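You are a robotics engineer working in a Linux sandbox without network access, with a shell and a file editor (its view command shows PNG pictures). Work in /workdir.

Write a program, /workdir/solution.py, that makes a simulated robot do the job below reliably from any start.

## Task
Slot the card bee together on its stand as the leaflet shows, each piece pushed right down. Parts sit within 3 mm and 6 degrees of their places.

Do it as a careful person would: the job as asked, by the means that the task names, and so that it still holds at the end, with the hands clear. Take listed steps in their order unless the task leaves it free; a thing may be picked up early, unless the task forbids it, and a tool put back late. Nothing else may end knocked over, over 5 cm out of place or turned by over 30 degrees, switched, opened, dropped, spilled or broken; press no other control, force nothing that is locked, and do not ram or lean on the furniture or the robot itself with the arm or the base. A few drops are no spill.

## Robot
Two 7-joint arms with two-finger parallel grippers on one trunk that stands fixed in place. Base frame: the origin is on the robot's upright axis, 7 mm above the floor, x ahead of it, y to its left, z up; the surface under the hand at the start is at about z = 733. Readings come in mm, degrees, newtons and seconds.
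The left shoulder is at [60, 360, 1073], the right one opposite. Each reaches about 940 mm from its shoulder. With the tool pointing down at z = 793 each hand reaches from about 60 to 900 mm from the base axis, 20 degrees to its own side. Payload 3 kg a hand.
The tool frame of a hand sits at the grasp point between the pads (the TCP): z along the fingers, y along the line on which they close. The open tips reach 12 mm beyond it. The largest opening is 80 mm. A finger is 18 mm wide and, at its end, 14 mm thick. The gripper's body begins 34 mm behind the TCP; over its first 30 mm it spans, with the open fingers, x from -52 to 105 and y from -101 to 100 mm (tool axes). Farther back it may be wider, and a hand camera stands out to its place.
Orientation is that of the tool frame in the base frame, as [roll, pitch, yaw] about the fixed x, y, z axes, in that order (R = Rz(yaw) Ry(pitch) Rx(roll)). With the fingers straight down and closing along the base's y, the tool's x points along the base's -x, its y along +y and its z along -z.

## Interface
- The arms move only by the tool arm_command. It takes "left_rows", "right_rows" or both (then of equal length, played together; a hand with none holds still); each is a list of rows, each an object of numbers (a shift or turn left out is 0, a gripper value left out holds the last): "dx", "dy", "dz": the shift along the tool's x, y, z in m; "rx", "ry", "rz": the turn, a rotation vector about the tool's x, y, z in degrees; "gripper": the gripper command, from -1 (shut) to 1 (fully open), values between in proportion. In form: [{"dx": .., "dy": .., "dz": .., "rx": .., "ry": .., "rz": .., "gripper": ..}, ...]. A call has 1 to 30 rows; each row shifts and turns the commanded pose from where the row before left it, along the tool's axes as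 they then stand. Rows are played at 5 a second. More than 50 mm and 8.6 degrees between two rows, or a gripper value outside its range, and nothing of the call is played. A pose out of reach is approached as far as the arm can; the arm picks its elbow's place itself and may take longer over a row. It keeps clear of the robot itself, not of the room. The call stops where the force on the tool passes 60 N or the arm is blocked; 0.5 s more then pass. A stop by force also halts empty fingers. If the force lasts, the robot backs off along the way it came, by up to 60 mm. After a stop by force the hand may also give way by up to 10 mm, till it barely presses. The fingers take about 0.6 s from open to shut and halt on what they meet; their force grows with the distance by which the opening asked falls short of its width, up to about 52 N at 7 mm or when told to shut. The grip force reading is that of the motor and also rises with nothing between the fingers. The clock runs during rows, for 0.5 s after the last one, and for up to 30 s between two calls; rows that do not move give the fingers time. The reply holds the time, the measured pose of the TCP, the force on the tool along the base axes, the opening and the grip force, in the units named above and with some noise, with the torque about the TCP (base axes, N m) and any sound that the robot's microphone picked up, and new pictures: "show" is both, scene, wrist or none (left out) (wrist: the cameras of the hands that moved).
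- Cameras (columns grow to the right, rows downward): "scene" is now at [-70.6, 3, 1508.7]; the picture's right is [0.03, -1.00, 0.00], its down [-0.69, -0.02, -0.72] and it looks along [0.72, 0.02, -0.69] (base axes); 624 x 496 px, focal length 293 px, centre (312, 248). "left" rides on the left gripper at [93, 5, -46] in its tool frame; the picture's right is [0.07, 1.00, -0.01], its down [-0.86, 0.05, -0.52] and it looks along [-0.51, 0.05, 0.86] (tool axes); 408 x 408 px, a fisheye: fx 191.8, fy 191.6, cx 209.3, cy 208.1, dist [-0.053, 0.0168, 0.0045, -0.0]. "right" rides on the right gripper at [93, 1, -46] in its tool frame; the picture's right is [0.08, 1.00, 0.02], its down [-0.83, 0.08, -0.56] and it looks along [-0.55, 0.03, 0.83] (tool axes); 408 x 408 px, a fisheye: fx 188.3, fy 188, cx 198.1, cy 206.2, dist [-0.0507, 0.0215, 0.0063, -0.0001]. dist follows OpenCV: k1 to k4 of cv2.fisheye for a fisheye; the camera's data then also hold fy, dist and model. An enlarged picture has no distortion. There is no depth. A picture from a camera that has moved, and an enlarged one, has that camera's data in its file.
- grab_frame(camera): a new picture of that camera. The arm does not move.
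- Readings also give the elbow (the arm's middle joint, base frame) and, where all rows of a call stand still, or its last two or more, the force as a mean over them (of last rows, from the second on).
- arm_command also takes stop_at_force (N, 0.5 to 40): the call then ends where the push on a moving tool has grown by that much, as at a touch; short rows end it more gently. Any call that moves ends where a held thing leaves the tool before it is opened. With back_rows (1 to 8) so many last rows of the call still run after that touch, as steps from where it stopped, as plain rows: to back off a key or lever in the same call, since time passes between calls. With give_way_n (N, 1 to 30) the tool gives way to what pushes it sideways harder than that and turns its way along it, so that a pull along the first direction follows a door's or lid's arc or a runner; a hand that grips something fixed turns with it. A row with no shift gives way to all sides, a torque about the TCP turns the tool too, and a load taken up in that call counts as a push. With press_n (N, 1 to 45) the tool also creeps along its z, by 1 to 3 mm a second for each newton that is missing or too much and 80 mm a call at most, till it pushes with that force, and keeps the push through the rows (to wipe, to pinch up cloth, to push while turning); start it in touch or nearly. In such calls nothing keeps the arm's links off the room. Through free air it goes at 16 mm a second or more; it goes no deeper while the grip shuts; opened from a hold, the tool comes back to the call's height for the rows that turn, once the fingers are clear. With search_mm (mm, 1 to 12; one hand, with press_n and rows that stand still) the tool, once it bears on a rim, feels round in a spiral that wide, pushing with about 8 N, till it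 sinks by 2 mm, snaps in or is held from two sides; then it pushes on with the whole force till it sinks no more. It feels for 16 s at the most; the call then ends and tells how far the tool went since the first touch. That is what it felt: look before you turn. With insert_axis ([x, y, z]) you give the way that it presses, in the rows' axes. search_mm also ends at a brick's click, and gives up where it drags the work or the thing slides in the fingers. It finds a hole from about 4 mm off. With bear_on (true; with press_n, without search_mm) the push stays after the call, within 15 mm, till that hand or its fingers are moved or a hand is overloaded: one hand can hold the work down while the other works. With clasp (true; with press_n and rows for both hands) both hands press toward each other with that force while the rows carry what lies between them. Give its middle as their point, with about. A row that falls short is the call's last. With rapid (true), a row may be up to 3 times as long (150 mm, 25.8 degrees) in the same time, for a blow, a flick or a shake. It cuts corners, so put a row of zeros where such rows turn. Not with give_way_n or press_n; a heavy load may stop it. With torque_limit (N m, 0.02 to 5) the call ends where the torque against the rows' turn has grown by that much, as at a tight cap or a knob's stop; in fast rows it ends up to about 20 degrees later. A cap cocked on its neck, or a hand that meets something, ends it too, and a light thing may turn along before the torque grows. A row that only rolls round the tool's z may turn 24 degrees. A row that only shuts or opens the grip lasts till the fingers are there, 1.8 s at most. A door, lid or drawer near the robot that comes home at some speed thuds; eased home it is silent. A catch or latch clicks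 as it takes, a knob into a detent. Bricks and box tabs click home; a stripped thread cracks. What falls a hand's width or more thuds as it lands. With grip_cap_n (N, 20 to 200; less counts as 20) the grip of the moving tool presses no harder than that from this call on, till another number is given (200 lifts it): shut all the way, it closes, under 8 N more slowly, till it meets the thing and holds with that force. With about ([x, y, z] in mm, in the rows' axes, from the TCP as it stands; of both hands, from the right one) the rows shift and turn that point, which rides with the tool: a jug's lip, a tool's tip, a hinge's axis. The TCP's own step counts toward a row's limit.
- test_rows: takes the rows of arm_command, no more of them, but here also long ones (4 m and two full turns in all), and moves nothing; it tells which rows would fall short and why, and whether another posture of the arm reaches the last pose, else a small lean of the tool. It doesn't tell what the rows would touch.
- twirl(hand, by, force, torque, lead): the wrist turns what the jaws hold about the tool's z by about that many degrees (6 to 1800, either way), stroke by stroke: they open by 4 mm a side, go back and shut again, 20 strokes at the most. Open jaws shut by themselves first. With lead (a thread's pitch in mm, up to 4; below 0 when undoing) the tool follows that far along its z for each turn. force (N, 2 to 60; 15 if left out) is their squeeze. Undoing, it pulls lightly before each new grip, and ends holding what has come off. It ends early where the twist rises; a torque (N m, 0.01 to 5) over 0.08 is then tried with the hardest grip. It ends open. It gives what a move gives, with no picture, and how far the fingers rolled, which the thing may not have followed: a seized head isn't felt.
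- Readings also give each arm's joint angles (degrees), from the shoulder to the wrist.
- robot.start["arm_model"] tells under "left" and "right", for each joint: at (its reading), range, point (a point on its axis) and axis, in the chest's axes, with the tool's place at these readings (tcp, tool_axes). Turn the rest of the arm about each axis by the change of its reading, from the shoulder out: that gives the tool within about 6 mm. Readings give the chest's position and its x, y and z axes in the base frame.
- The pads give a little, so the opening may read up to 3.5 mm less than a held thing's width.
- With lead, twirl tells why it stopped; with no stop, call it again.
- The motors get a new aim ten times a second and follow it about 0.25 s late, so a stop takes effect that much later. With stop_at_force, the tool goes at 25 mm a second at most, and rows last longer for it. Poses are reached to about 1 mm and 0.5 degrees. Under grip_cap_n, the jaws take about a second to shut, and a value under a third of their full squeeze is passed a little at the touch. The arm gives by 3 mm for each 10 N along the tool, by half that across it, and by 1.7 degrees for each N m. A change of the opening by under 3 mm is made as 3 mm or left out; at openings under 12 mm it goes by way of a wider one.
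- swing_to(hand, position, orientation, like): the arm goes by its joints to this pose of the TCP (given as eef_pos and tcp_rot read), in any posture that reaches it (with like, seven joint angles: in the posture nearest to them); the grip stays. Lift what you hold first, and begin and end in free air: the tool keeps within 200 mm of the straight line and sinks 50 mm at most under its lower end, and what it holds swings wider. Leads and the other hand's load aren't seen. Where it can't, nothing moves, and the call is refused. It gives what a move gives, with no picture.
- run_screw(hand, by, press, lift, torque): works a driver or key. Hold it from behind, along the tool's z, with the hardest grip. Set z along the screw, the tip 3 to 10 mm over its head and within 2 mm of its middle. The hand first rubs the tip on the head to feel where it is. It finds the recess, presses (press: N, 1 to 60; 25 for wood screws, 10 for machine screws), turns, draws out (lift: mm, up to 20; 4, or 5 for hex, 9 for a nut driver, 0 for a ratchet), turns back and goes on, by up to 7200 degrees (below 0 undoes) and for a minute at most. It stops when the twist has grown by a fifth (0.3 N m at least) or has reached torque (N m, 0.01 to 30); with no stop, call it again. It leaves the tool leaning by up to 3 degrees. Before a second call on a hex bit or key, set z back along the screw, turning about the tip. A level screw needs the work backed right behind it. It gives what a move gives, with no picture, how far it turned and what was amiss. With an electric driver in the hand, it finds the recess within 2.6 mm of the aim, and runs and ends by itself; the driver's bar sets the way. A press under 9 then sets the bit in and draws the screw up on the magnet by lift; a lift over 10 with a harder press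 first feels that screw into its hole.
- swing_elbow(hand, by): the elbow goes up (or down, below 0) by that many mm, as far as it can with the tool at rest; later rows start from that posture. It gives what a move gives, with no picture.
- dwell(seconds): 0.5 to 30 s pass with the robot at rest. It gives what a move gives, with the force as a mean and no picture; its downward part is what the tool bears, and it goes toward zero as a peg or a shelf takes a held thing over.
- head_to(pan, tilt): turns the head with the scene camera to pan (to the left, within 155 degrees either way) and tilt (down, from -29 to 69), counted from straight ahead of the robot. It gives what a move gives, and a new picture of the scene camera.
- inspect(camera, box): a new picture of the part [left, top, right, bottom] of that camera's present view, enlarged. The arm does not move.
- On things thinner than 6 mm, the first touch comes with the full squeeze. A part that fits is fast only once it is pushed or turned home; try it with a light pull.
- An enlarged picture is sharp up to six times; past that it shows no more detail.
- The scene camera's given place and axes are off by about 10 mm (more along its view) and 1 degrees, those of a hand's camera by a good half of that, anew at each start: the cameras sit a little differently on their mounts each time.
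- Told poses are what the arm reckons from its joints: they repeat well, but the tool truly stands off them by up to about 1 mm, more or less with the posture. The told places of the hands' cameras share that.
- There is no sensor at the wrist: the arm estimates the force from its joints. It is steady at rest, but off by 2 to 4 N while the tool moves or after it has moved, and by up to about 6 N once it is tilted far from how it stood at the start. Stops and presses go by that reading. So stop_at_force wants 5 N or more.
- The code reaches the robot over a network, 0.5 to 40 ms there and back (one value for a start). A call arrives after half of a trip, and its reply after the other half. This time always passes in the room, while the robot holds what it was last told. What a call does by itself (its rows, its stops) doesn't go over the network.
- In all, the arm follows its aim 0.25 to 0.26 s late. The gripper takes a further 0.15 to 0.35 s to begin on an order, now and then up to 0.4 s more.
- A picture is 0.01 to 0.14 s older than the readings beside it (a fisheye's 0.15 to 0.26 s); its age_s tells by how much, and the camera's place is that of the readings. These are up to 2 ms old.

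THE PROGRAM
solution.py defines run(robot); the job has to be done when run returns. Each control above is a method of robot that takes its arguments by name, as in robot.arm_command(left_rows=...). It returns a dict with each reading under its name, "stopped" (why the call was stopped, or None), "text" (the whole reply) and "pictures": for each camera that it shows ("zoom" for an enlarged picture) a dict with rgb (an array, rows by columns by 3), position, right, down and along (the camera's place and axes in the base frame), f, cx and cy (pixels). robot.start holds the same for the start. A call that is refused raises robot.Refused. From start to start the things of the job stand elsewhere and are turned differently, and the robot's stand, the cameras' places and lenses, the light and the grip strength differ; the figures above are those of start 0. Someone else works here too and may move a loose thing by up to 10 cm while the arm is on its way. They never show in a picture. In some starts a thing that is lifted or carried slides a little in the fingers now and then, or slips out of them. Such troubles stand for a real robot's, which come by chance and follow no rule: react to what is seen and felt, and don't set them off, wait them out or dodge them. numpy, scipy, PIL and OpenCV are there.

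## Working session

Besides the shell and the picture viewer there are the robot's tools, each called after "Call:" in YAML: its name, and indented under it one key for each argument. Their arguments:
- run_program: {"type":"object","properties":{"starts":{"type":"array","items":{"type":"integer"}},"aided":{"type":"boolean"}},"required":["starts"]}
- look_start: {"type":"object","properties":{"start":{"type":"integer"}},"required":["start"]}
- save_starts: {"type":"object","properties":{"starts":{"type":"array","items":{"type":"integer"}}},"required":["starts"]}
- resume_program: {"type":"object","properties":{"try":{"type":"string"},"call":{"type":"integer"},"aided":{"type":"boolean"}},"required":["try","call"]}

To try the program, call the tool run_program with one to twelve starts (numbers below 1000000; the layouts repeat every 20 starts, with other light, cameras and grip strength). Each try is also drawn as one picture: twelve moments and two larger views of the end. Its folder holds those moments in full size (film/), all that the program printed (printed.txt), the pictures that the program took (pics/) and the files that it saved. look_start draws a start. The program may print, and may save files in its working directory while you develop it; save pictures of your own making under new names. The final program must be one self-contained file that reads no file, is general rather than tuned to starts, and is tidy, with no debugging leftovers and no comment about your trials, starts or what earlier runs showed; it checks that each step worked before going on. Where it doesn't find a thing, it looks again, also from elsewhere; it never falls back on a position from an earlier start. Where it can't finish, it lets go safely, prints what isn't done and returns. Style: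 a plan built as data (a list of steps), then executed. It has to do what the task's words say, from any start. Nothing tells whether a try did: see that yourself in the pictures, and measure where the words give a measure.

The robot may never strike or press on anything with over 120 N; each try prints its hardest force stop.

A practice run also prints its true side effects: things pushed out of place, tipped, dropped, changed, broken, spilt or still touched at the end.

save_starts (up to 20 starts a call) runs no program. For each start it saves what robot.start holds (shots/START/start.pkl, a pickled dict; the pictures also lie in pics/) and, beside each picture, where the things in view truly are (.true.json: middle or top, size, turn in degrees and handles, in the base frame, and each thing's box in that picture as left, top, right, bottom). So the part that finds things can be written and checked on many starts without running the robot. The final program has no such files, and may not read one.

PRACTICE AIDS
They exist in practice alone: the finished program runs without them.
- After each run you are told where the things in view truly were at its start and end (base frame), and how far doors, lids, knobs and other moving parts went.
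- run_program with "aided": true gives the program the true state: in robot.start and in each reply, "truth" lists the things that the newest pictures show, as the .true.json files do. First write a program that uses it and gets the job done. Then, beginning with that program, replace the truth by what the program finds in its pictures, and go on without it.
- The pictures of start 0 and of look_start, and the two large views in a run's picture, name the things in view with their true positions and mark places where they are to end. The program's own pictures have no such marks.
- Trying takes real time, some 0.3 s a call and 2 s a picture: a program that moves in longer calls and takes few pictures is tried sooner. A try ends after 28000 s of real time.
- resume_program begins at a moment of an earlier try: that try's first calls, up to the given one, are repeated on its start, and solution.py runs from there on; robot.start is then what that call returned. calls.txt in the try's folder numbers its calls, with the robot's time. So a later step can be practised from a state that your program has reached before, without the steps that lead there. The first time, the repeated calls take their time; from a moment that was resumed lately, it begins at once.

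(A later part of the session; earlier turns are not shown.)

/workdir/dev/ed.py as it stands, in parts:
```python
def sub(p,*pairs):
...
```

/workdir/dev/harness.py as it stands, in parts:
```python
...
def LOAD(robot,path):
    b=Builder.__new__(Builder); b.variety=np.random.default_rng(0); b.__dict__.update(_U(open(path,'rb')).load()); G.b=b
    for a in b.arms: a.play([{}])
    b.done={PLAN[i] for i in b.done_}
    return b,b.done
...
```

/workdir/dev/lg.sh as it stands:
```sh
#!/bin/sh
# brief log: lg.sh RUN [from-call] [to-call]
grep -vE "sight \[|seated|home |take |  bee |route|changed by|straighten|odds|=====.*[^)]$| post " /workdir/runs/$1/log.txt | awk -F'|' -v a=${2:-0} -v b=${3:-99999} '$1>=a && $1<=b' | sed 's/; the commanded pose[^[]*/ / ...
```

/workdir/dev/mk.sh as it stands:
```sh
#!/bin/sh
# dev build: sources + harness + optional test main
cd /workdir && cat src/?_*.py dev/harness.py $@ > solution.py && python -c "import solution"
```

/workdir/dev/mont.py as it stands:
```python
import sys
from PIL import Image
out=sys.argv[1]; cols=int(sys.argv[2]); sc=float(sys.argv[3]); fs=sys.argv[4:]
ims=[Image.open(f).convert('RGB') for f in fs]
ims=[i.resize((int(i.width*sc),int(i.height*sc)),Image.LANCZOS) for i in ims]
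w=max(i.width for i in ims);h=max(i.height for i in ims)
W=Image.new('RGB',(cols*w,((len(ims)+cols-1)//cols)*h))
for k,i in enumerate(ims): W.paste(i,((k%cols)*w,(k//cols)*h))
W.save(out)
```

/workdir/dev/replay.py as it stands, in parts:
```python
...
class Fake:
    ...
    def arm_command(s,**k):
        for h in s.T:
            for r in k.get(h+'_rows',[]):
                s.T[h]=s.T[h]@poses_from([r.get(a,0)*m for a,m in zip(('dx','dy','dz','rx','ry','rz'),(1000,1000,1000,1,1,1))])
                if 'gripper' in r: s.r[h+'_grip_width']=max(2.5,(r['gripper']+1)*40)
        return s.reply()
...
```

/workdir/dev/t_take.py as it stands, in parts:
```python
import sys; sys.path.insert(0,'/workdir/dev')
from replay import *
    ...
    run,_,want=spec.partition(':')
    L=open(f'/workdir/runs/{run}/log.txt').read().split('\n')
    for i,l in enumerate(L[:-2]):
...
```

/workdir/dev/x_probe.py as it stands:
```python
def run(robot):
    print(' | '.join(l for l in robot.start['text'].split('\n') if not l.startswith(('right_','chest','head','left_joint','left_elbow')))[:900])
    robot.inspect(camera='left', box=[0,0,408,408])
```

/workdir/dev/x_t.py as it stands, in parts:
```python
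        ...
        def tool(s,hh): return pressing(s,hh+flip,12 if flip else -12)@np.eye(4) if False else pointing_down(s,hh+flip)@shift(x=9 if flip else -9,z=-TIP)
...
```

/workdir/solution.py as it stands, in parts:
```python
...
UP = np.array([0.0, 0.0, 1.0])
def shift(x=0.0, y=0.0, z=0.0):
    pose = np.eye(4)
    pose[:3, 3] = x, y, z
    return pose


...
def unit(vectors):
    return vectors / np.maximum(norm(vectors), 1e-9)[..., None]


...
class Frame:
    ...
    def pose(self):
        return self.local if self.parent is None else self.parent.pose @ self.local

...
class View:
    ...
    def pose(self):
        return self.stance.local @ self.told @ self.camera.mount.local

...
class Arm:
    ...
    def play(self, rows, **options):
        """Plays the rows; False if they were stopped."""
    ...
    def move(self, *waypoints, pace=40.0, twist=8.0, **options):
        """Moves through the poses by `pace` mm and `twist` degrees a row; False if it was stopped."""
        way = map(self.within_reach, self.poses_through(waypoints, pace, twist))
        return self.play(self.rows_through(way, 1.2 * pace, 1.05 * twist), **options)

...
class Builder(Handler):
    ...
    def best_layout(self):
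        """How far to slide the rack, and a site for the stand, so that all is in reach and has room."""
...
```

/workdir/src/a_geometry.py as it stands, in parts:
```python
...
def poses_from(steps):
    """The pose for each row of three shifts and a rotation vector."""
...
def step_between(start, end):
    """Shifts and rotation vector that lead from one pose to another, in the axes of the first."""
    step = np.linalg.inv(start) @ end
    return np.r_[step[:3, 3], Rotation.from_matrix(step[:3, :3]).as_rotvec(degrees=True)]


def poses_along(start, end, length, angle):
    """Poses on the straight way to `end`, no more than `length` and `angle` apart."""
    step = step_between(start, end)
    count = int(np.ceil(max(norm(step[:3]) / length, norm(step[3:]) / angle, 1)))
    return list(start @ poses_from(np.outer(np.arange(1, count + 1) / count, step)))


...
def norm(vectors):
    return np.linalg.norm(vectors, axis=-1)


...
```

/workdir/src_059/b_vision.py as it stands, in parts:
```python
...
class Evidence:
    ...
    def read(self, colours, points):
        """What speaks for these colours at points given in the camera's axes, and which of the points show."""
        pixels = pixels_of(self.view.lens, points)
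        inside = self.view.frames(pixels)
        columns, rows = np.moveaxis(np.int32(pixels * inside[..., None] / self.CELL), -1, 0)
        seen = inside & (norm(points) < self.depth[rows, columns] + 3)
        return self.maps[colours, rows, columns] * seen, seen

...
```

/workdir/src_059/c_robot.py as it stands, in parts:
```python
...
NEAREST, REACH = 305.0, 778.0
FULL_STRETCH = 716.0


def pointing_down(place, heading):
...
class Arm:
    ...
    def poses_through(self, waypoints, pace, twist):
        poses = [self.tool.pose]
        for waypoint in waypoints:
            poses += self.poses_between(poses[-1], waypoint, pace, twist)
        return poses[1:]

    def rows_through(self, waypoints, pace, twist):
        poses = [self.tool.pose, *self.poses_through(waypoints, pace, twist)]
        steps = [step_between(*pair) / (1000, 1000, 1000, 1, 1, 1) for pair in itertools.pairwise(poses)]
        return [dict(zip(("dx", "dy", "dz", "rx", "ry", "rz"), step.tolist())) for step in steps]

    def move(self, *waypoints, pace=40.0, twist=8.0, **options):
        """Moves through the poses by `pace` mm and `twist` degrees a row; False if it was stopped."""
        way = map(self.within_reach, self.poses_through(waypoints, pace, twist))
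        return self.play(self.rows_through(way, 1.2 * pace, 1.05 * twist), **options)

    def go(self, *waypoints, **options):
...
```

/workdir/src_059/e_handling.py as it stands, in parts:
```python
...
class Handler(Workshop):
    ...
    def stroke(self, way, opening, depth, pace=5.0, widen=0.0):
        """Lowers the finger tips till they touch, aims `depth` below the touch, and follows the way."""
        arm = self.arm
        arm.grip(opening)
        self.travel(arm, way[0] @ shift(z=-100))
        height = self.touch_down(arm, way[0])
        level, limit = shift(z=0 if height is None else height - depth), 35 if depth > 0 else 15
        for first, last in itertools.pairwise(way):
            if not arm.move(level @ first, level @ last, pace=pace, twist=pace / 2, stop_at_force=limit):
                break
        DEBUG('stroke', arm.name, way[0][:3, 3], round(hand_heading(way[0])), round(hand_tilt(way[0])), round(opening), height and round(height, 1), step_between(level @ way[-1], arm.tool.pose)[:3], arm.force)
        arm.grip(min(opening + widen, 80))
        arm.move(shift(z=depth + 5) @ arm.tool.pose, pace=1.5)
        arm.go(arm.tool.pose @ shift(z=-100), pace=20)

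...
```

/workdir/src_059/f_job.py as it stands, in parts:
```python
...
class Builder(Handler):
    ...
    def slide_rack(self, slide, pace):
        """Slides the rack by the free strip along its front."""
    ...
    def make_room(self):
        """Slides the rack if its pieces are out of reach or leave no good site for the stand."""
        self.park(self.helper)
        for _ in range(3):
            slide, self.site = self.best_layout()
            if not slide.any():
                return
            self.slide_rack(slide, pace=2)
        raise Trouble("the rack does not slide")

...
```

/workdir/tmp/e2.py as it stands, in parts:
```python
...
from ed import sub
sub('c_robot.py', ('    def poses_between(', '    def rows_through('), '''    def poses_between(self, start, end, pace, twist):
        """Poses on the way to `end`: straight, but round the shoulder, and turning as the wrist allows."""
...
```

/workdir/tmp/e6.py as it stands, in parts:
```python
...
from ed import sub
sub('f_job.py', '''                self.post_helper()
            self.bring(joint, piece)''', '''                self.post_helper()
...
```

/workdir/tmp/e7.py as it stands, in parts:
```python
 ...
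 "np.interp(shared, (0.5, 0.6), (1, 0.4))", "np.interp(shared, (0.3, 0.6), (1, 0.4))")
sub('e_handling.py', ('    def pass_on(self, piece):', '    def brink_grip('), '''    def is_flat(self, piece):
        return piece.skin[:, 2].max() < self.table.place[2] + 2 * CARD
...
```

Call:
resume_program:
  try: "060_start919"
  call: 54

```text
start 919: the program ran to its end; ended at 131 s after 1 calls; force stops 0; side effects: bee board is still touched; picture: runs/063_start919/film.png
truly, at the start (base frame, mm): bee stand middle [722.0, -170.0, 755.0], turned -117.0 degrees; card bee body middle [790.0, 119.0, 792.0], turned -92.0 degrees; small black card disc middle [636.0, 220.0, 772.0], turned 88.0 degrees; yellow card disc middle [632.0, 129.0, 779.0], turned 88.0 degrees; large black card disc middle [636.0, 184.0, 783.0], turned 85.0 degrees; yellow card disc middle [628.0, 39.0, 779.0], turned 88.0 degrees; small black card disc middle [630.0, 84.0, 772.0], turned 88.0 degrees; card wing middle [733.0, 196.0, 789.0], turned -92.0 degrees; card wing middle [729.0, 110.0, 789.0], turned -92.0 degrees; card feeler piece middle [699.0, -8.0, 778.0], turned 89.0 degrees; bee parts rack middle [694.0, 112.0, 751.0], turned -92.0 degrees
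truly, at the end (base frame, mm): bee stand middle [722.0, -170.0, 755.0], turned -117.0 degrees; card bee body middle [791.0, 224.0, 791.0], turned -93.0 degrees; small black card disc middle [637.0, 329.0, 772.0], turned 87.0 degrees; yellow card disc middle [633.0, 236.0, 779.0], turned 87.0 degrees; large black card disc middle [639.0, 312.0, 776.0], turned 85.0 degrees; yellow card disc middle [629.0, 145.0, 779.0], turned 87.0 degrees; small black card disc middle [631.0, 190.0, 772.0], turned 87.0 degrees; card wing middle [734.0, 302.0, 788.0], turned -93.0 degrees; card wing middle [730.0, 216.0, 788.0], turned -93.0 degrees; card feeler piece middle [699.0, 98.0, 778.0], turned 88.0 degrees; bee parts rack middle [694.0, 218.0, 751.0], turned -93.0 degrees
clock: 130.5 | left_eef_pos: [582.8, 178.4, 761.6] | left_tcp_rot: [-179.9, 20.7, 177.3] | left_ft_force: [-0.9, -9.8, 17.3] | left_moment: [0.32, -0.2, 0.09] | left_grip_width: 75.7 | left_finger_force: 0.7 | left joints allow a turn about the tool's z of: [300.0, -160.0]
```

Call:
resume_program:
  try: "060_start919"
  call: 55

```text
start 919: the program ran to its end; ended at 133 s after 1 calls; force stops 0; side effects: none; picture: runs/064_start919/film.png
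truly, at the start (base frame, mm): bee stand middle [722.0, -170.0, 755.0], turned -117.0 degrees; card bee body middle [790.0, 119.0, 792.0], turned -92.0 degrees; small black card disc middle [636.0, 220.0, 772.0], turned 88.0 degrees; yellow card disc middle [632.0, 129.0, 779.0], turned 88.0 degrees; large black card disc middle [636.0, 184.0, 783.0], turned 85.0 degrees; yellow card disc middle [628.0, 39.0, 779.0], turned 88.0 degrees; small black card disc middle [630.0, 84.0, 772.0], turned 88.0 degrees; card wing middle [733.0, 196.0, 789.0], turned -92.0 degrees; card wing middle [729.0, 110.0, 789.0], turned -92.0 degrees; card feeler piece middle [699.0, -8.0, 778.0], turned 89.0 degrees; bee parts rack middle [694.0, 112.0, 751.0], turned -92.0 degrees
truly, at the end (base frame, mm): bee stand middle [722.0, -170.0, 755.0], turned -117.0 degrees; card bee body middle [791.0, 228.0, 792.0], turned -93.0 degrees; small black card disc middle [638.0, 334.0, 772.0], turned 87.0 degrees; yellow card disc middle [633.0, 241.0, 779.0], turned 87.0 degrees; large black card disc middle [640.0, 317.0, 777.0], turned 85.0 degrees; yellow card disc middle [628.0, 151.0, 779.0], turned 87.0 degrees; small black card disc middle [631.0, 196.0, 772.0], turned 87.0 degrees; card wing middle [735.0, 306.0, 789.0], turned -93.0 degrees; card wing middle [730.0, 221.0, 789.0], turned -93.0 degrees; card feeler piece middle [698.0, 103.0, 778.0], turned 87.0 degrees; bee parts rack middle [695.0, 223.0, 751.0], turned -93.0 degrees
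clock: 132.6 | left_eef_pos: [583.2, 184.2, 764.4] | left_tcp_rot: [-180.0, 20.3, 177.6] | left_ft_force: [-0.9, 0.4, -0.6] | left_moment: [-0.09, -0.25, -0.07] | left_grip_width: 75.7 | left_finger_force: 0.1 | left joints allow a turn about the tool's z of: [290.0, -160.0]
```

```bash
cd /workdir; cp solution.py dev/x_probe.py; cp tmp/clean_059.py solution.py; python dev/mont.py tmp/m.png 4 0.8 $(for r in 061 062 063 064; do ls runs/${r}_start919/pics/*zoom.png | sort -V | tail -1; done)
```

```text
(no output)
```

View /workdir/tmp/m.png

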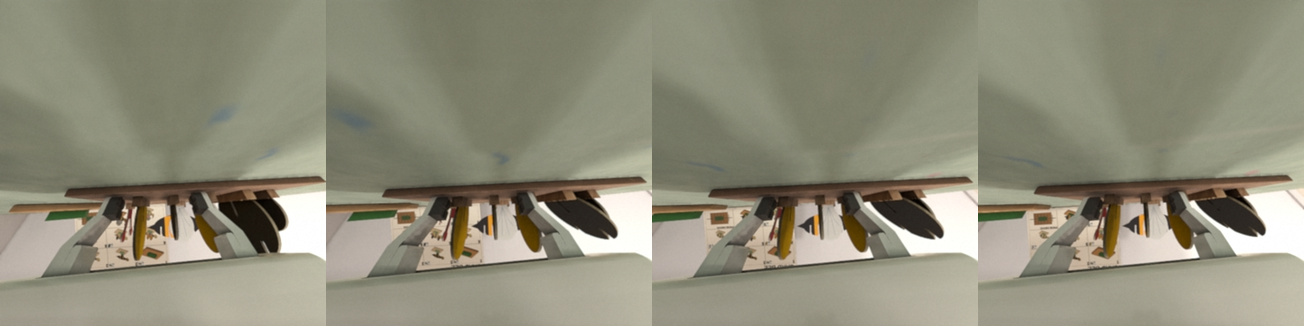

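```bash
cd /workdir; grep -H "stopped in" runs/04[79]*/log.txt runs/05[14]*/log.txt | grep -v "changed by as much" | sed 's/left joints allow[^]]*]//; s/right joints allow[^]]*]//; s/; the commanded pose[^[]*/ /; s#runs/##; s#/log.txt##' | grep -v -i "left the tool\|leaves\|slipped" | cut -c1-260 | head -20
```

```text
049_start619:523|998s   ! arm_command {'stop_at_force': 6}  stopped in row 12 (left hand): the force on the tool passed its limit at 60 N (the readings are from after the stop) [584.1, 145.4, 761.0] [-0.4, 0.3, -0.6] 75.6
051_start706:749|1330s   ! arm_command {'stop_at_force': 6}  stopped in row 15 (left hand): the force on the tool passed its limit at 60 N (the readings are from after the stop) [614.2, 269.8, 760.2] [5.3, 3.7, 1.1] 76.2
```

```bash
cd /workdir; sh dev/mk.sh
```

```text
(no output)
```

Call:
run_program:
  starts: [908,919]

```text
start 908: the program ran to its end; ended at 2260 s after 1291 calls; force stops 0; side effects: none; picture: runs/065_start908/film.png
truly, at the start (base frame, mm): bee stand middle [627.0, -340.0, 749.0], turned -56.0 degrees; card bee body middle [716.0, -77.0, 783.0], turned -103.0 degrees; small black card disc middle [594.0, 42.0, 765.0], turned 77.0 degrees; yellow card disc middle [572.0, -29.0, 771.0], turned 74.0 degrees; large black card disc middle [592.0, 6.0, 775.0], turned 77.0 degrees; yellow card disc middle [557.0, -110.0, 771.0], turned 85.0 degrees; small black card disc middle [565.0, -81.0, 765.0], turned 77.0 degrees; card wing middle [677.0, 3.0, 780.0], turned -103.0 degrees; card wing middle [659.0, -74.0, 780.0], turned -103.0 degrees; card feeler piece middle [611.0, -176.0, 771.0], turned 77.0 degrees; bee parts rack middle [627.0, -67.0, 746.0], turned -103.0 degrees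; bee leaflet middle [875.0, -352.0, 867.0], turned -95.0 degrees
truly, at the end (base frame, mm): bee stand middle [444.0, -237.0, 749.0], turned -66.0 degrees; card bee body middle [444.0, -236.0, 788.0], turned -66.0 degrees; small black card disc middle [431.0, -206.0, 806.0], turned 114.0 degrees; yellow card disc middle [440.0, -227.0, 806.0], turned 114.0 degrees; large black card disc middle [449.0, -247.0, 807.0], turned -65.0 degrees; yellow card disc middle [458.0, -268.0, 806.0], turned 114.0 degrees; small black card disc middle [467.0, -288.0, 806.0], turned 114.0 degrees; card wing middle [434.0, -254.0, 851.0], turned -67.0 degrees; card wing middle [462.0, -241.0, 851.0], turned -67.0 degrees; card feeler piece middle [416.0, -172.0, 833.0], turned 113.0 degrees
large disc onto the middle: the large black disc was not found
large disc onto the middle: the large black disc is not alone between the fingers
large disc onto the middle: the large black disc is not alone between the fingers
rear yellow disc: the yellow disc is not alone between the fingers
front small disc: the left arm fell short of its aim

start 919: the program ran to its end; ended at 1135 s after 753 calls; force stops 0; side effects: none; picture: runs/065_start919/film.png
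truly, at the start (base frame, mm): bee stand middle [722.0, -170.0, 755.0], turned -117.0 degrees; card bee body middle [790.0, 119.0, 792.0], turned -92.0 degrees; small black card disc middle [636.0, 220.0, 772.0], turned 88.0 degrees; yellow card disc middle [632.0, 129.0, 779.0], turned 88.0 degrees; large black card disc middle [636.0, 184.0, 783.0], turned 85.0 degrees; yellow card disc middle [628.0, 39.0, 779.0], turned 88.0 degrees; small black card disc middle [630.0, 84.0, 772.0], turned 88.0 degrees; card wing middle [733.0, 196.0, 789.0], turned -92.0 degrees; card wing middle [729.0, 110.0, 789.0], turned -92.0 degrees; card feeler piece middle [699.0, -8.0, 778.0], turned 89.0 degrees; bee parts rack middle [694.0, 112.0, 751.0], turned -92.0 degrees
truly, at the end (base frame, mm): bee stand middle [553.0, -131.0, 755.0], turned -65.0 degrees; card bee body middle [552.0, -130.0, 798.0], turned -65.0 degrees; small black card disc middle [537.0, -98.0, 817.0], turned 114.0 degrees; yellow card disc middle [548.0, -120.0, 817.0], turned 114.0 degrees; large black card disc middle [558.0, -142.0, 817.0], turned -66.0 degrees; yellow card disc middle [568.0, -164.0, 817.0], turned 114.0 degrees; small black card disc middle [578.0, -186.0, 817.0], turned 115.0 degrees; card wing middle [573.0, -135.0, 865.0], turned -66.0 degrees; card wing middle [542.0, -149.0, 865.0], turned -65.0 degrees; card feeler piece middle [521.0, -61.0, 846.0], turned 113.0 degrees
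large disc onto the middle: the large black disc was not found
```

```bash
cd /workdir; cp tmp/clean_059.py solution.py; for r in runs/065_*; do echo $r; grep -B3 -A2 "limit at 60" $r/log.txt | sed 's/left joints allow[^]]*]//; s/right joints allow[^]]*]//; s/; the commanded pose[^[]*/ /' | cut -c1-240; grep -m1 "refind rack" $r/log.txt; done
```

```text
runs/065_start908
68|168s refind rack [635.5  55.  735.5] [0.76, 0.76, 0.78, 0.83, 0.78, 0.22, 0.36, 0.16, 0.37, 0.04] [d002]
runs/065_start919
68|164s refind rack [694.6 224.7 740.3] [0.77, 0.84, 0.86, 0.86, 0.84, 0.88, 0.88, 0.26, 0.54, 0.94] [d002]
```

```bash
cd /workdir; cmp solution.py tmp/clean_059.py && echo clean-in-place; sh dev/lg.sh 065_start908 45 60 | cut -c1-60,170-260; grep -m1 "stroke" runs/065_start908/log.txt
cat > dev/x_slide.py <<'EOF'
def MAIN(robot):
    b,done=LOAD(robot,f'/workdir/runs/065_start{S}/state44.pkl'); arm=b.arm; p0=arm.tool.pose
    way=unit(b.best_layout()[0].astype(float))
    def tell(tag):
        T=[]
        for cam in ('left','scene'):
            t=robot.grab_frame(camera=cam)['truth']; T+=t['things'] if isinstance(t,dict) else t
        D={round(t['centre'][1]):round(t['tilt'],1) for t in T if 'disc' in t['name']}
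        print(tag,(arm.tool.place-p0[:3,3]).round(1).tolist(),arm.force.tolist(),[D[k] for k in sorted(D)],[t['centre'] for t in T if 'rack' in t['name']][:1])
    tell('0')
    for depth,length,pace in PHASES:
        arm.move(shift(*length*way-depth*UP)@p0,pace=pace,stop_at_force=35) if not length else arm.play([dict(zip(('dx','dy','dz'),(way@arm.tool.pose[:3,:3]*pace/1000).tolist()))]*round(length/pace),stop_at_force=35)
        tell((depth,length,pace))
EOF
echo "S=908; PHASES=[(5.5,0,2),(0,7.5,.25),(0,15,.5),(0,15,.5),(0,30,1),(0,30,1),(0,40,2)]" > /tmp/p.py; sh dev/mk.sh dev/x_slide.py /tmp/p.py
```

```text
clean-in-place
54|147s stroke left [518.9 -90.7 757.6] 167 20 76 -1.5 [-1.8
54|147s stroke left [518.9 -90.7 757.6] 167 20 76 -1.5 [-1.8 -3.  -5.1] [-2.2 -3.   0.7]
```

Call:
resume_program:
  try: "065_start908"
  call: 51
  aided: true

```text
start 908: the program ran to its end; ended at 158 s after 25 calls; force stops 0; side effects: bee board is still touched; picture: runs/066_start908/film.png
truly, at the start (base frame, mm): bee stand middle [627.0, -340.0, 749.0], turned -56.0 degrees; card bee body middle [716.0, -77.0, 783.0], turned -103.0 degrees; small black card disc middle [594.0, 42.0, 765.0], turned 77.0 degrees; yellow card disc middle [572.0, -29.0, 771.0], turned 74.0 degrees; large black card disc middle [592.0, 6.0, 775.0], turned 77.0 degrees; yellow card disc middle [557.0, -110.0, 771.0], turned 85.0 degrees; small black card disc middle [565.0, -81.0, 765.0], turned 77.0 degrees; card wing middle [677.0, 3.0, 780.0], turned -103.0 degrees; card wing middle [659.0, -74.0, 780.0], turned -103.0 degrees; card feeler piece middle [611.0, -176.0, 771.0], turned 77.0 degrees; bee parts rack middle [627.0, -67.0, 746.0], turned -103.0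 degrees; bee leaflet middle [875.0, -352.0, 867.0], turned -95.0 degrees
truly, at the end (base frame, mm): bee stand middle [627.0, -340.0, 749.0], turned -56.0 degrees; card bee body middle [717.0, 54.0, 783.0], turned -104.0 degrees; small black card disc middle [596.0, 173.0, 765.0], turned 76.0 degrees; yellow card disc middle [573.0, 103.0, 771.0], turned 73.0 degrees; large black card disc middle [594.0, 138.0, 774.0], turned 76.0 degrees; yellow card disc middle [558.0, 22.0, 771.0], turned 85.0 degrees; small black card disc middle [566.0, 51.0, 765.0], turned 76.0 degrees; card wing middle [679.0, 133.0, 780.0], turned -104.0 degrees; card wing middle [660.0, 56.0, 780.0], turned -104.0 degrees; card feeler piece middle [611.0, -44.0, 770.0], turned 76.0 degrees; bee parts rack middle [628.0, 65.0, 745.0], turned -104.0 degrees
0 [0.0, 0.0, 0.0] [-1.7, -0.5, -1.5] [0, 0, 0, 0, 0] [[627.0, -67.0, 746.0]]
(5.5, 0, 2) [0.1, 0.4, -0.1] [-3.4, 3.5, 9.5] [0, 0, 0, 0, 0] [[627.0, -67.0, 746.0]]
(0, 7.5, 0.25) [-1.3, 3.5, 0.0] [1.4, -6.0, 9.7] [0, 0, 0, 0, 0] [[626.0, -64.0, 745.0]]
(0, 15, 0.5) [-1.4, 17.1, -0.1] [-2.7, -7.0, 11.1] [0, 0, 0, 0, 0] [[626.0, -52.0, 745.0]]
(0, 15, 0.5) [-0.4, 31.4, -0.3] [-4.1, -7.6, 11.8] [0, 0, 0, 0, 0] [[627.0, -37.0, 745.0]]
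(0, 30, 1) [0.1, 61.6, -0.2] [0.7, -10.2, 10.6] [0, 0, 0, 0, 0] [[628.0, -7.0, 745.0]]
(0, 30, 1) [0.5, 93.0, -0.3] [-2.4, -8.5, 13.3] [0, 0, 0, 0, 0] [[628.0, 24.0, 745.0]]
(0, 40, 2) [0.8, 133.5, -0.1] [-1.9, -7.5, 11.9] [0, 0, 0, 0, 0] [[628.0, 65.0, 745.0]]
```

```bash
cd /workdir; cat > /tmp/e.py <<'EOF'
import sys; sys.path.insert(0,'/workdir/dev')
from ed import sub
sub('e_handling.py',
'''        """Lowers the finger tips till they touch, aims `depth` below the touch, and follows the way."""
''',
'''        """Lowers the finger tips till they touch, aims `depth` below the touch, and follows the way.

        What they press on is eased out of its rest, so that nothing topples that stands on it."""
''',
'''            if not arm.move(level @ first, level @ last, pace=pace, twist=pace / 2, stop_at_force=limit):
''',
'''            onset = [first] * 4 + poses_along(first, last, 0.25, 90)[:32] if depth > 0 else []
            if not arm.move(*level @ [first, *onset, last], pace=pace, twist=pace / 2, stop_at_force=limit):
''')
sub('f_job.py','self.slide_rack(slide, pace=2)','self.slide_rack(slide, pace=1.2)')
EOF
python /tmp/e.py
cat > dev/x_room.py <<'EOF'
def MAIN(robot):
    b,done=LOAD(robot,STATE); b.make_room(); print(len(b.things),'things; drawn',b.rack_drawn)
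EOF
echo "STATE='/workdir/runs/065_start919/state44.pkl'" > /tmp/p.py; sh dev/mk.sh dev/x_room.py /tmp/p.py
for f in runs/0[3-5]*/log.txt; do awk -v f=$f '/bring the rack within reach/{on=1} on&&/refind rack/{print f, $0; exit} /set out the stand/{exit}' $f; done | grep -E "0\.[0-5][0-9]?[],]" | cut -c1-170
```

```text
runs/030_start212/log.txt 69|200s refind rack [694.4 212.6 742.1] [0.83, 0.78, 0.78, 0.83, 0.84, 0.91, 0.9, 0.46, 0.96] [d002]
runs/047_start502/log.txt 69|287s refind rack [704.3 244.3 740.5] [0.86, 0.77, 0.83, 0.8, 0.79, 0.91, 0.87, 0.94, 0.92, 0.95] [d002]
runs/047_start515/log.txt 68|301s refind rack [646.3 244.6 736.8] [0.88, 0.85, 0.84, 0.85, 0.81, 0.34, 0.86, 0.39, 0.81, 0.87] [d002]
runs/047_start519/log.txt 68|285s refind rack [694.  230.2 740.5] [0.82, 0.79, 0.82, 0.85, 0.82, 0.89, 0.9, 0.94, 0.91, 0.92] [d002]
runs/049_start619/log.txt 68|323s refind rack [692.1 223.8 740.3] [0.8, 0.83, 0.84, 0.86, 0.81, 0.9, 0.86, 0.94, 0.87, 0.93] [d002]
runs/054_start802/log.txt 69|358s refind rack [703.1 246.1 740.1] [0.82, 0.8, 0.8, 0.84, 0.8, 0.93, 0.89, 0.94, 0.92, 0.96] [d002]
```

Call:
resume_program:
  try: "065_start919"
  call: 44

```text
start 919: the program ran to its end; ended at 163 s after 28 calls; force stops 0; side effects: none; picture: runs/067_start919/film.png
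truly, at the start (base frame, mm): bee stand middle [722.0, -170.0, 755.0], turned -117.0 degrees; card bee body middle [790.0, 119.0, 792.0], turned -92.0 degrees; small black card disc middle [636.0, 220.0, 772.0], turned 88.0 degrees; yellow card disc middle [632.0, 129.0, 779.0], turned 88.0 degrees; large black card disc middle [636.0, 184.0, 783.0], turned 85.0 degrees; yellow card disc middle [628.0, 39.0, 779.0], turned 88.0 degrees; small black card disc middle [630.0, 84.0, 772.0], turned 88.0 degrees; card wing middle [733.0, 196.0, 789.0], turned -92.0 degrees; card wing middle [729.0, 110.0, 789.0], turned -92.0 degrees; card feeler piece middle [699.0, -8.0, 778.0], turned 89.0 degrees; bee parts rack middle [694.0, 112.0, 751.0], turned -92.0 degrees
truly, at the end (base frame, mm): bee stand middle [722.0, -170.0, 755.0], turned -117.0 degrees; card bee body middle [797.0, 224.0, 792.0], turned -94.0 degrees; small black card disc middle [647.0, 332.0, 772.0], turned 86.0 degrees; yellow card disc middle [640.0, 240.0, 779.0], turned 86.0 degrees; large black card disc middle [648.0, 315.0, 777.0], turned 84.0 degrees; yellow card disc middle [633.0, 149.0, 779.0], turned 86.0 degrees; small black card disc middle [636.0, 194.0, 772.0], turned 86.0 degrees; card wing middle [743.0, 303.0, 789.0], turned -94.0 degrees; card wing middle [736.0, 217.0, 789.0], turned -94.0 degrees; card feeler piece middle [702.0, 100.0, 778.0], turned 87.0 degrees
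9 things; drawn [  7.4 107.7   0. ]
```

```bash
cd /workdir; echo "STATE='/workdir/runs/065_start908/state44.pkl'" > /tmp/p.py; sh dev/mk.sh dev/x_room.py /tmp/p.py
```

```text
(no output)
```

Call:
resume_program:
  try: "065_start908"
  call: 44

```text
start 908: the program ran to its end; ended at 180 s after 30 calls; force stops 0; side effects: none; picture: runs/068_start908/film.png
truly, at the start (base frame, mm): bee stand middle [627.0, -340.0, 749.0], turned -56.0 degrees; card bee body middle [716.0, -77.0, 783.0], turned -103.0 degrees; small black card disc middle [594.0, 42.0, 765.0], turned 77.0 degrees; yellow card disc middle [572.0, -29.0, 771.0], turned 74.0 degrees; large black card disc middle [592.0, 6.0, 775.0], turned 77.0 degrees; yellow card disc middle [557.0, -110.0, 771.0], turned 85.0 degrees; small black card disc middle [565.0, -81.0, 765.0], turned 77.0 degrees; card wing middle [677.0, 3.0, 780.0], turned -103.0 degrees; card wing middle [659.0, -74.0, 780.0], turned -103.0 degrees; card feeler piece middle [611.0, -176.0, 771.0], turned 77.0 degrees; bee parts rack middle [627.0, -67.0, 746.0], turned -103.0 degrees; bee leaflet middle [875.0, -352.0, 867.0], turned -95.0 degrees
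truly, at the end (base frame, mm): bee stand middle [627.0, -340.0, 749.0], turned -56.0 degrees; card bee body middle [710.0, 76.0, 783.0], turned -105.0 degrees; small black card disc middle [593.0, 201.0, 765.0], turned 75.0 degrees; yellow card disc middle [568.0, 130.0, 771.0], turned 72.0 degrees; large black card disc middle [595.0, 185.0, 769.0], turned 76.0 degrees; yellow card disc middle [550.0, 49.0, 771.0], turned 83.0 degrees; small black card disc middle [559.0, 78.0, 765.0], turned 75.0 degrees; card wing middle [671.0, 158.0, 780.0], turned -105.0 degrees; card wing middle [653.0, 81.0, 780.0], turned -106.0 degrees; card feeler piece middle [601.0, -19.0, 771.0], turned 75.0 degrees
9 things; drawn [ -6.1 156.2   0. ]
```

```bash
cd /workdir; python - <<'EOF'
s=open('dev/x_slide.py').read()
i=s.index('        arm.move(shift(*length'); j=s.index('        tell((depth')
s=s[:i]+'''        v=length*way-depth*UP; n=max(1,round(norm(v)/pace))
        arm.play([dict(zip(('dx','dy','dz'),(v@arm.tool.pose[:3,:3]/n/1000).tolist()))]*n,stop_at_force=35)
'''+s[j:]
s=s.replace("round(t['tilt'],1)","(round(t['centre'][2]),t['tilt'])")
open('dev/x_slide.py','w').write(s)
EOF
echo "S=919; PHASES=[(5.5,0,2),(0,7.5,.25),(0,15,.5),(0,30,1),(0,36,1.2),(0,30,2),(-10.5,0,1.5)]" > /tmp/p.py; sh dev/mk.sh dev/x_slide.py /tmp/p.py
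```

```text
(no output)
```

Call:
resume_program:
  try: "065_start919"
  call: 51
  aided: true

```text
start 919: the program ran to its end; ended at 147 s after 25 calls; force stops 0; side effects: none; picture: runs/069_start919/film.png
truly, at the start (base frame, mm): bee stand middle [722.0, -170.0, 755.0], turned -117.0 degrees; card bee body middle [790.0, 119.0, 792.0], turned -92.0 degrees; small black card disc middle [636.0, 220.0, 772.0], turned 88.0 degrees; yellow card disc middle [632.0, 129.0, 779.0], turned 88.0 degrees; large black card disc middle [636.0, 184.0, 783.0], turned 85.0 degrees; yellow card disc middle [628.0, 39.0, 779.0], turned 88.0 degrees; small black card disc middle [630.0, 84.0, 772.0], turned 88.0 degrees; card wing middle [733.0, 196.0, 789.0], turned -92.0 degrees; card wing middle [729.0, 110.0, 789.0], turned -92.0 degrees; card feeler piece middle [699.0, -8.0, 778.0], turned 89.0 degrees; bee parts rack middle [694.0, 112.0, 751.0], turned -92.0 degrees
truly, at the end (base frame, mm): bee stand middle [722.0, -170.0, 755.0], turned -117.0 degrees; card bee body middle [792.0, 225.0, 792.0], turned -94.0 degrees; small black card disc middle [640.0, 331.0, 772.0], turned 86.0 degrees; yellow card disc middle [634.0, 239.0, 779.0], turned 86.0 degrees; large black card disc middle [641.0, 315.0, 777.0], turned 84.0 degrees; yellow card disc middle [628.0, 148.0, 779.0], turned 86.0 degrees; small black card disc middle [631.0, 194.0, 772.0], turned 86.0 degrees; card wing middle [736.0, 303.0, 789.0], turned -94.0 degrees; card wing middle [731.0, 217.0, 789.0], turned -94.0 degrees; card feeler piece middle [698.0, 100.0, 778.0], turned 87.0 degrees; bee parts rack middle [695.0, 220.0, 751.0], turned -94.0 degrees
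0 [0.0, 0.0, 0.0] [-0.2, 0.5, 1.4] [(779, 0), (772, 0), (779, 0), (783, 0), (772, 0)] [[694.0, 112.0, 751.0]]
(5.5, 0, 2) [0.0, -0.1, -0.1] [-2.9, 2.7, 11.7] [(779, 0), (772, 0), (779, 0), (783, 0), (772, 0)] [[694.0, 112.0, 751.0]]
(0, 7.5, 0.25) [-0.2, 2.5, 0.0] [-1.3, -3.2, 10.0] [(779, 0), (772, 0), (779, 0), (783, 0), (772, 0)] [[694.0, 114.0, 751.0]]
(0, 15, 0.5) [0.5, 16.6, 0.0] [1.7, -6.9, 8.8] [(779, 0), (772, 0), (779, 0), (783, 0), (772, 0)] [[694.0, 120.0, 751.0]]
(0, 30, 1) [2.1, 46.3, 0.0] [-1.2, -6.7, 9.6] [(779, 0), (772, 0), (779, 0), (783, 0), (772, 0)] [[696.0, 149.0, 751.0]]
(0, 36, 1.2) [1.3, 83.8, -0.2] [2.5, -4.7, 11.2] [(779, 0), (772, 0), (779, 0), (783, 0), (772, 0)] [[695.0, 188.0, 751.0]]
(0, 30, 2) [0.8, 111.6, 0.1] [0.7, -8.5, 12.4] [(779, 0), (772, 0), (779, 0), (776, 37), (772, 6)] [[695.0, 215.0, 751.0]]
(-10.5, 0, 1.5) [0.5, 117.6, 3.9] [0.4, 1.3, -1.8] [(779, 0), (772, 0), (779, 0), (777, 36), (772, 5), (772, 6)] [[695.0, 220.0, 751.0]]
```

```bash
cd /workdir; cat > /tmp/e.py <<'EOF'
import sys; sys.path.insert(0,'/workdir/dev')
from ed import sub
sub('e_handling.py',
'''What they press on is eased out of its rest, so that nothing topples that stands on it.''',
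'''What they press on is set going and let go gently, so that nothing topples that stands on it.''',
'''        arm.move(shift(z=depth + 5) @ arm.tool.pose, pace=1.5)
''','''        arm.move(shift(z=depth + 5) @ arm.tool.pose, pace=0.25 if depth > 0 else 1.5)
''')
sub('f_job.py','self.slide_rack(slide, pace=1.2)','self.slide_rack(slide, pace=0.5)')
EOF
python /tmp/e.py; echo "STATE='/workdir/runs/065_start919/state44.pkl'" > /tmp/p.py; sh dev/mk.sh dev/x_room.py /tmp/p.py
```

```text
(no output)
```

Call:
resume_program:
  try: "065_start919"
  call: 44

```text
start 919: the program ran to its end; ended at 200 s after 34 calls; force stops 0; side effects: none; picture: runs/070_start919/film.png
truly, at the start (base frame, mm): bee stand middle [722.0, -170.0, 755.0], turned -117.0 degrees; card bee body middle [790.0, 119.0, 792.0], turned -92.0 degrees; small black card disc middle [636.0, 220.0, 772.0], turned 88.0 degrees; yellow card disc middle [632.0, 129.0, 779.0], turned 88.0 degrees; large black card disc middle [636.0, 184.0, 783.0], turned 85.0 degrees; yellow card disc middle [628.0, 39.0, 779.0], turned 88.0 degrees; small black card disc middle [630.0, 84.0, 772.0], turned 88.0 degrees; card wing middle [733.0, 196.0, 789.0], turned -92.0 degrees; card wing middle [729.0, 110.0, 789.0], turned -92.0 degrees; card feeler piece middle [699.0, -8.0, 778.0], turned 89.0 degrees; bee parts rack middle [694.0, 112.0, 751.0], turned -92.0 degrees
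truly, at the end (base frame, mm): bee stand middle [722.0, -170.0, 755.0], turned -117.0 degrees; card bee body middle [797.0, 225.0, 792.0], turned -94.0 degrees; small black card disc middle [645.0, 330.0, 772.0], turned 86.0 degrees; yellow card disc middle [639.0, 239.0, 779.0], turned 86.0 degrees; large black card disc middle [644.0, 293.0, 783.0], turned 84.0 degrees; yellow card disc middle [633.0, 149.0, 779.0], turned 86.0 degrees; small black card disc middle [636.0, 194.0, 772.0], turned 86.0 degrees; card wing middle [741.0, 303.0, 789.0], turned -94.0 degrees; card wing middle [736.0, 218.0, 789.0], turned -94.0 degrees; card feeler piece middle [703.0, 101.0, 778.0], turned 87.0 degrees
11 things; drawn [  6.9 108.2   0. ]
```

```bash
cd /workdir; echo "STATE='/workdir/runs/065_start908/state44.pkl'" > /tmp/p.py; sh dev/mk.sh dev/x_room.py /tmp/p.py
```

```text
(no output)
```

Call:
resume_program:
  try: "065_start908"
  call: 44

```text
start 908: the program ran to its end; ended at 225 s after 37 calls; force stops 0; side effects: none; picture: runs/071_start908/film.png
truly, at the start (base frame, mm): bee stand middle [627.0, -340.0, 749.0], turned -56.0 degrees; card bee body middle [716.0, -77.0, 783.0], turned -103.0 degrees; small black card disc middle [594.0, 42.0, 765.0], turned 77.0 degrees; yellow card disc middle [572.0, -29.0, 771.0], turned 74.0 degrees; large black card disc middle [592.0, 6.0, 775.0], turned 77.0 degrees; yellow card disc middle [557.0, -110.0, 771.0], turned 85.0 degrees; small black card disc middle [565.0, -81.0, 765.0], turned 77.0 degrees; card wing middle [677.0, 3.0, 780.0], turned -103.0 degrees; card wing middle [659.0, -74.0, 780.0], turned -103.0 degrees; card feeler piece middle [611.0, -176.0,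 771.0], turned 77.0 degrees; bee parts rack middle [627.0, -67.0, 746.0], turned -103.0 degrees; bee leaflet middle [875.0, -352.0, 867.0], turned -95.0 degrees
truly, at the end (base frame, mm): bee stand middle [627.0, -340.0, 749.0], turned -56.0 degrees; card bee body middle [723.0, 79.0, 783.0], turned -104.0 degrees; small black card disc middle [603.0, 201.0, 765.0], turned 76.0 degrees; yellow card disc middle [581.0, 113.0, 753.0], turned -103.0 degrees; large black card disc middle [605.0, 184.0, 769.0], turned 77.0 degrees; yellow card disc middle [567.0, 65.0, 767.0], turned 82.0 degrees; small black card disc middle [573.0, 79.0, 765.0], turned 76.0 degrees; card wing middle [682.0, 160.0, 780.0], turned -104.0 degrees; card wing middle [667.0, 83.0, 780.0], turned -104.0 degrees; card feeler piece middle [617.0, -18.0, 771.0], turned 76.0 degrees
7 things; drawn [  7.1 157.5   0. ]
```

```bash
cd /workdir; cp tmp/clean_059.py solution.py
```

```text
(no output)
```

```bash
cd /workdir; for f in runs/0[3-7]*/log.txt; do awk -v f=$f 'NR==1&&f~/06[78]|07[01]/{on=1} /bring the rack within reach/{on=1} on&&/stroke/{s=$0} on&&/refind rack/{n=0; split($0,a,/[][]/); m=split(a[4],b,","); for(i=1;i<=m;i++) if(b[i]<0.6) n++; sub(/.*stroke left/,"",s); print substr(f,6,12), n" low", s; exit} /set out the stand/{exit}' $f; done | sed 's/  */ /g' | cut -c1-130
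```

```text
030_start212 1 low [578.8 42.9 765.2] 171 20 76 -1.6 [-2.7 1.6 -4.8] [ 1.3 -7.6 15.1]
030_start214 0 low [615.7 -1.2 769.1] -174 20 76 -1.4 [-4.6 0.6 -4.6] [ 0.4 -1.7 15.2]
032_start302 0 low [644.8 91.7 763. ] 162 20 76 -1.2 [-7.8 -2. -2.7] [ 2.8 -6.5 16.2]
032_start304 0 low [ 599.4 -151.4 761.6] 174 20 76 -0.9 [ 3.6 -4.3 -6.5] [-2.1 -5.5 7.2]
032_start306 0 low [655.1 67.5 760.5] -165 20 76 -1.4 [-3.9 1.3 -4.4] [-1. -1.7 3. ]
032_start307 0 low [535.4 -44.6 758.1] 176 20 76 -1.3 [-6.9 -0.8 -3. ] [-0.5 -3. 20.4]
032_start319 0 low [581. 64.4 763.6] 178 20 76 -0.7 [-1.6 -4.2 -5. ] [ 2.4 -5.8 14.7]
033_start408 0 low [518.4 -90.2 757.6] 167 20 76 -1.2 [-1.7 -4.4 -5.1] [ 0.5 -1.2 4.1]
033_start410 0 low [626.2 95.6 755.3] -174 20 76 -1.6 [ 1.3 -2.2 -6.2] [-0.5 -0.9 9.2]
033_start412 0 low [584.9 88.8 764.8] 171 20 76 -1.4 [-2.4 0. -4.8] [-1.1 -4.5 15.4]
033_start414 0 low [616.4 -2.6 769.6] -174 20 76 -1.4 [-5.2 -0.3 -3.7] [ 0.4 -4. 16.2]
033_start417 0 low [637.7 48.9 756.2] 166 20 76 -1.2 [-3.5 -5.3 -4.4] [ 4.6 -7. 23.8]
039_start408 0 low [518.9 -90.4 757.7] 167 20 76 -1.3 [-3.3 -4.2 -4.9] [-0.2 -1.2 2.3]
039_start414 0 low [616.5 -2.8 769.5] -174 20 76 -1.2 [-4.9 -0.5 -3.8] [-2. 0.1 15.3]
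039_start415 0 low [598.5 21.3 760.2] -162 20 76 -1.1 [-0.3 -1.7 -5.4] [-0.7 -5.2 22.5]
047_start502 0 low [645.6 91.4 762.9] 162 20 76 -1.3 [-6.7 0. -3.1] [ 2.5 -3.4 17.3]
047_start506 0 low [655. 66.8 760.4] -165 20 76 -1.6 [-3.9 0.2 -4.5] [ 1.9 -4.7 2.2]
047_start515 2 low [598.9 21.2 759.4] -162 20 76 -1.0 [ 2.6 0.1 -6.5] [ 2.8 -5. 9. ]
047_start519 0 low [582. 64.2 763.2] 178 20 76 -1.3 [-2.4 -4.7 -5. ] [-0.2 -8. 16.3]
049_start602 0 low [644.6 91.9 762.3] 162 20 76 -1.7 [-6.7 -2.2 -3.4] [ 2. -5.6 15.9]
049_start604 0 low [ 599.7 -151. 760.6] 174 20 76 -1.5 [-5.7 -5.4 -5.8] [-0.5 -2. -0.4]
049_start607 0 low [534.7 -43.9 757.7] 176 20 76 -1.0 [-5.5 0.6 -3.7] [-0.4 -3.3 21.2]
049_start608 0 low [518.4 -90.9 758.1] 167 20 76 -1.0 [-1.5 -2.8 -5.3] [ 3.1 -1.7 6.2]
049_start610 0 low [630.8 52.6 755.1] -173 20 76 -1.4 [ 0.6 -1.9 -5.9] [ 1.4 -3.7 8.6]
049_start615 0 low [598.6 20.6 760.4] -162 20 76 -1.1 [ 2.5 -0.1 -6.4] [ 0.6 -1.8 4.5]
049_start619 0 low [581.2 64.9 763. ] 178 20 76 -1.2 [-1.8 -2.4 -5.2] [-0.7 -3.2 14.1]
051_start706 0 low [655.4 66.8 760.6] -165 20 76 -1.2 [-4.2 -0.8 -4.3] [ 0.7 -0.9 7.8]
051_start712 0 low [586.7 89.2 764.9] 171 20 76 -0.9 [-0.6 -2.7 -5.4] [ 1.6 -3. 13.6]
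051_start714 0 low [615.7 -2.4 769.2] -174 20 76 -1.0 [-3.4 -0.5 -4.1] [ 0.5 -3.2 16.1]
051_start717 0 low [637.1 49. 756.1] 166 20 76 -1.4 [-0. -4.6 -5.8] [-0.3 -2.5 12.7]
054_start802 0 low [644.7 92. 762.5] 162 20 76 -1.2 [-6.5 0.4 -3.3] [ 0.8 -2.3 13.4]
054_start804 0 low [ 599.7 -151. 760.7] 174 20 76 -1.5 [-8. -4.2 -5.9] [ 0. -0.4 -0.4]
054_start806 0 low [653. 67.2 760.8] -165 20 76 -1.1 [-4.6 -0.5 -4. ] [-1.2 -3.7 5.2]
054_start807 0 low [535.4 -44. 757.8] 176 20 76 -1.4 [-5.7 -1.2 -3.6] [ 0.9 -3.8 17.2]
054_start819 0 low [581.7 64. 763.3] 178 20 76 -0.7 [-1.3 0.7 -4.9] [ 1.6 -5. 14. ]
065_start908 5 low [518.9 -90.7 757.6] 167 20 76 -1.5 [-1.8 -3. -5.1] [-2.2 -3. 0.7]
065_start919 2 low [582.8 64.4 763. ] 178 20 76 -0.8 [-1.7 -1.7 -4.7] [ 2.2 -4.9 14.6]
067_start919 2 low [582.8 64.4 763. ] 178 20 76 -1.0 [-7.5 -4.5 -2.8] [-0.1 -7.2 11.2]
068_start908 2 low [518.9 -90.7 757.6] 167 20 76 -1.3 [ 3.6 -1.7 -7.1] [-3.4 -5.2 15.1]
070_start919 0 low [582.8 64.4 763. ] 178 20 76 -0.9 [-7.1 -6.2 -2.9] [-0.2 -9.4 9.9]
071_start908 4 low [518.9 -90.7 757.6] 167 20 76 -1.2 [-9.2 0.8 -2.3] [ 3. -0.1 34.2]
```

```bash
cd /workdir; cat > solution.py <<'EOF'
import numpy as np
def run(robot):
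    last=robot.arm_command(left_rows=[{'dz':-0.02}]*5+[{}]*3)
    for row in [{'dx':.00104},{'dx':-.00096},{'dy':.00024},{'dy':-.00026},{'dz':-.00004},{'dz':.00006},{'rz':.104},{'rz':-.14},{'rz':.16}]:
        for _ in range(3): r=robot.arm_command(left_rows=[row]*30)
        print(row,'asked',round(90*list(row.values())[0]*(1 if 'rz' in row else 1000),1),'got',(np.array(r['left_eef_pos'])-last['left_eef_pos']).round(1),round((r['left_tcp_rot'][2]-last['left_tcp_rot'][2]+180)%360-180,1)); last=r
EOF
```

```text
(no output)
```

Call:
resume_program:
  try: "065_start908"
  call: 44

```text
start 908: the program ran to its end; ended at 274 s after 28 calls; force stops 0; side effects: none; picture: runs/072_start908/film.png
truly, at the start (base frame, mm): bee stand middle [627.0, -340.0, 749.0], turned -56.0 degrees; card bee body middle [716.0, -77.0, 783.0], turned -103.0 degrees; small black card disc middle [594.0, 42.0, 765.0], turned 77.0 degrees; yellow card disc middle [572.0, -29.0, 771.0], turned 74.0 degrees; large black card disc middle [592.0, 6.0, 775.0], turned 77.0 degrees; yellow card disc middle [557.0, -110.0, 771.0], turned 85.0 degrees; small black card disc middle [565.0, -81.0, 765.0], turned 77.0 degrees; card wing middle [677.0, 3.0, 780.0], turned -103.0 degrees; card wing middle [659.0, -74.0, 780.0], turned -103.0 degrees; card feeler piece middle [611.0, -176.0, 771.0], turned 77.0 degrees; bee parts rack middle [627.0, -67.0, 746.0], turned -103.0 degrees; bee leaflet middle [875.0, -352.0, 867.0], turned -95.0 degrees
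truly, at the end (base frame, mm): bee stand middle [627.0, -340.0, 749.0], turned -56.0 degrees; card bee body middle [716.0, -77.0, 783.0], turned -103.0 degrees; small black card disc middle [594.0, 42.0, 765.0], turned 77.0 degrees; yellow card disc middle [572.0, -29.0, 771.0], turned 74.0 degrees; large black card disc middle [592.0, 6.0, 775.0], turned 77.0 degrees; yellow card disc middle [557.0, -110.0, 771.0], turned 85.0 degrees; small black card disc middle [565.0, -81.0, 765.0], turned 77.0 degrees; card wing middle [677.0, 3.0, 780.0], turned -103.0 degrees; card wing middle [659.0, -74.0, 780.0], turned -103.0 degrees; card feeler piece middle [611.0, -176.0, 771.0], turned 77.0 degrees; bee parts rack middle [627.0, -67.0, 746.0], turned -103.0 degrees; bee leaflet middle [875.0, -352.0, 867.0], turned -95.0 degrees
{'dx': 0.00104} asked 93.6 got [-89.6  -0.5   0.4] 0.0
{'dx': -0.00096} asked -86.4 got [89.4 -0.1 -0.3] 0.0
{'dy': 0.00024} asked 21.6 got [ 0.  17.7  0. ] 0.0
{'dy': -0.00026} asked -23.4 got [  0.3 -26.1   0.5] 0.0
{'dz': -4e-05} asked -3.6 got [0. 0. 0.] 0.0
{'dz': 6e-05} asked 5.4 got [ 0.3 -1.  -9.1] 0.0
{'rz': 0.104} asked 9.4 got [-0.2  0.3 -0.4] -9.0
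{'rz': -0.14} asked -12.6 got [-0.3  0.2 -0.3] 12.6
{'rz': 0.16} asked 14.4 got [-0.2 -0.2 -0.3] -14.7
```

```bash
cd /workdir; cp tmp/clean_059.py solution.py
```

```text
(no output)
```

```bash
cd /workdir; cat > /tmp/e.py <<'EOF'
import sys; sys.path.insert(0,'/workdir/dev')
from ed import sub
sub('c_robot.py',('    def rows_through','    def move('),
'''    def rows_through(self, waypoints, pace, twist):
        """The arm rounds its rows, so each one makes up for the rounding of those before it."""
        rows, reached = [], self.tool.pose
        for pose in self.poses_through(waypoints, pace, twist):
            step = np.rint(step_between(reached, pose) / ROW_GRAIN) * ROW_GRAIN
            reached = reached @ poses_from(step)
            rows.append(dict(zip(("dx", "dy", "dz", "rx", "ry", "rz"), (step / (1000, 1000, 1000, 1, 1, 1)).tolist())))
        return rows

''',
'''FULL_STRETCH = 716.0
''','''FULL_STRETCH = 716.0
ROW_GRAIN = np.array([0.1, 0.1, 0.1, 0.01, 0.01, 0.01])
''')
sub('f_job.py','self.slide_rack(slide, pace=0.5)','self.slide_rack(slide, pace=0.8)')
EOF
python /tmp/e.py; echo "STATE='/workdir/runs/065_start908/state44.pkl'" > /tmp/p.py; sh dev/mk.sh dev/x_room.py /tmp/p.py
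```

```text
(no output)
```

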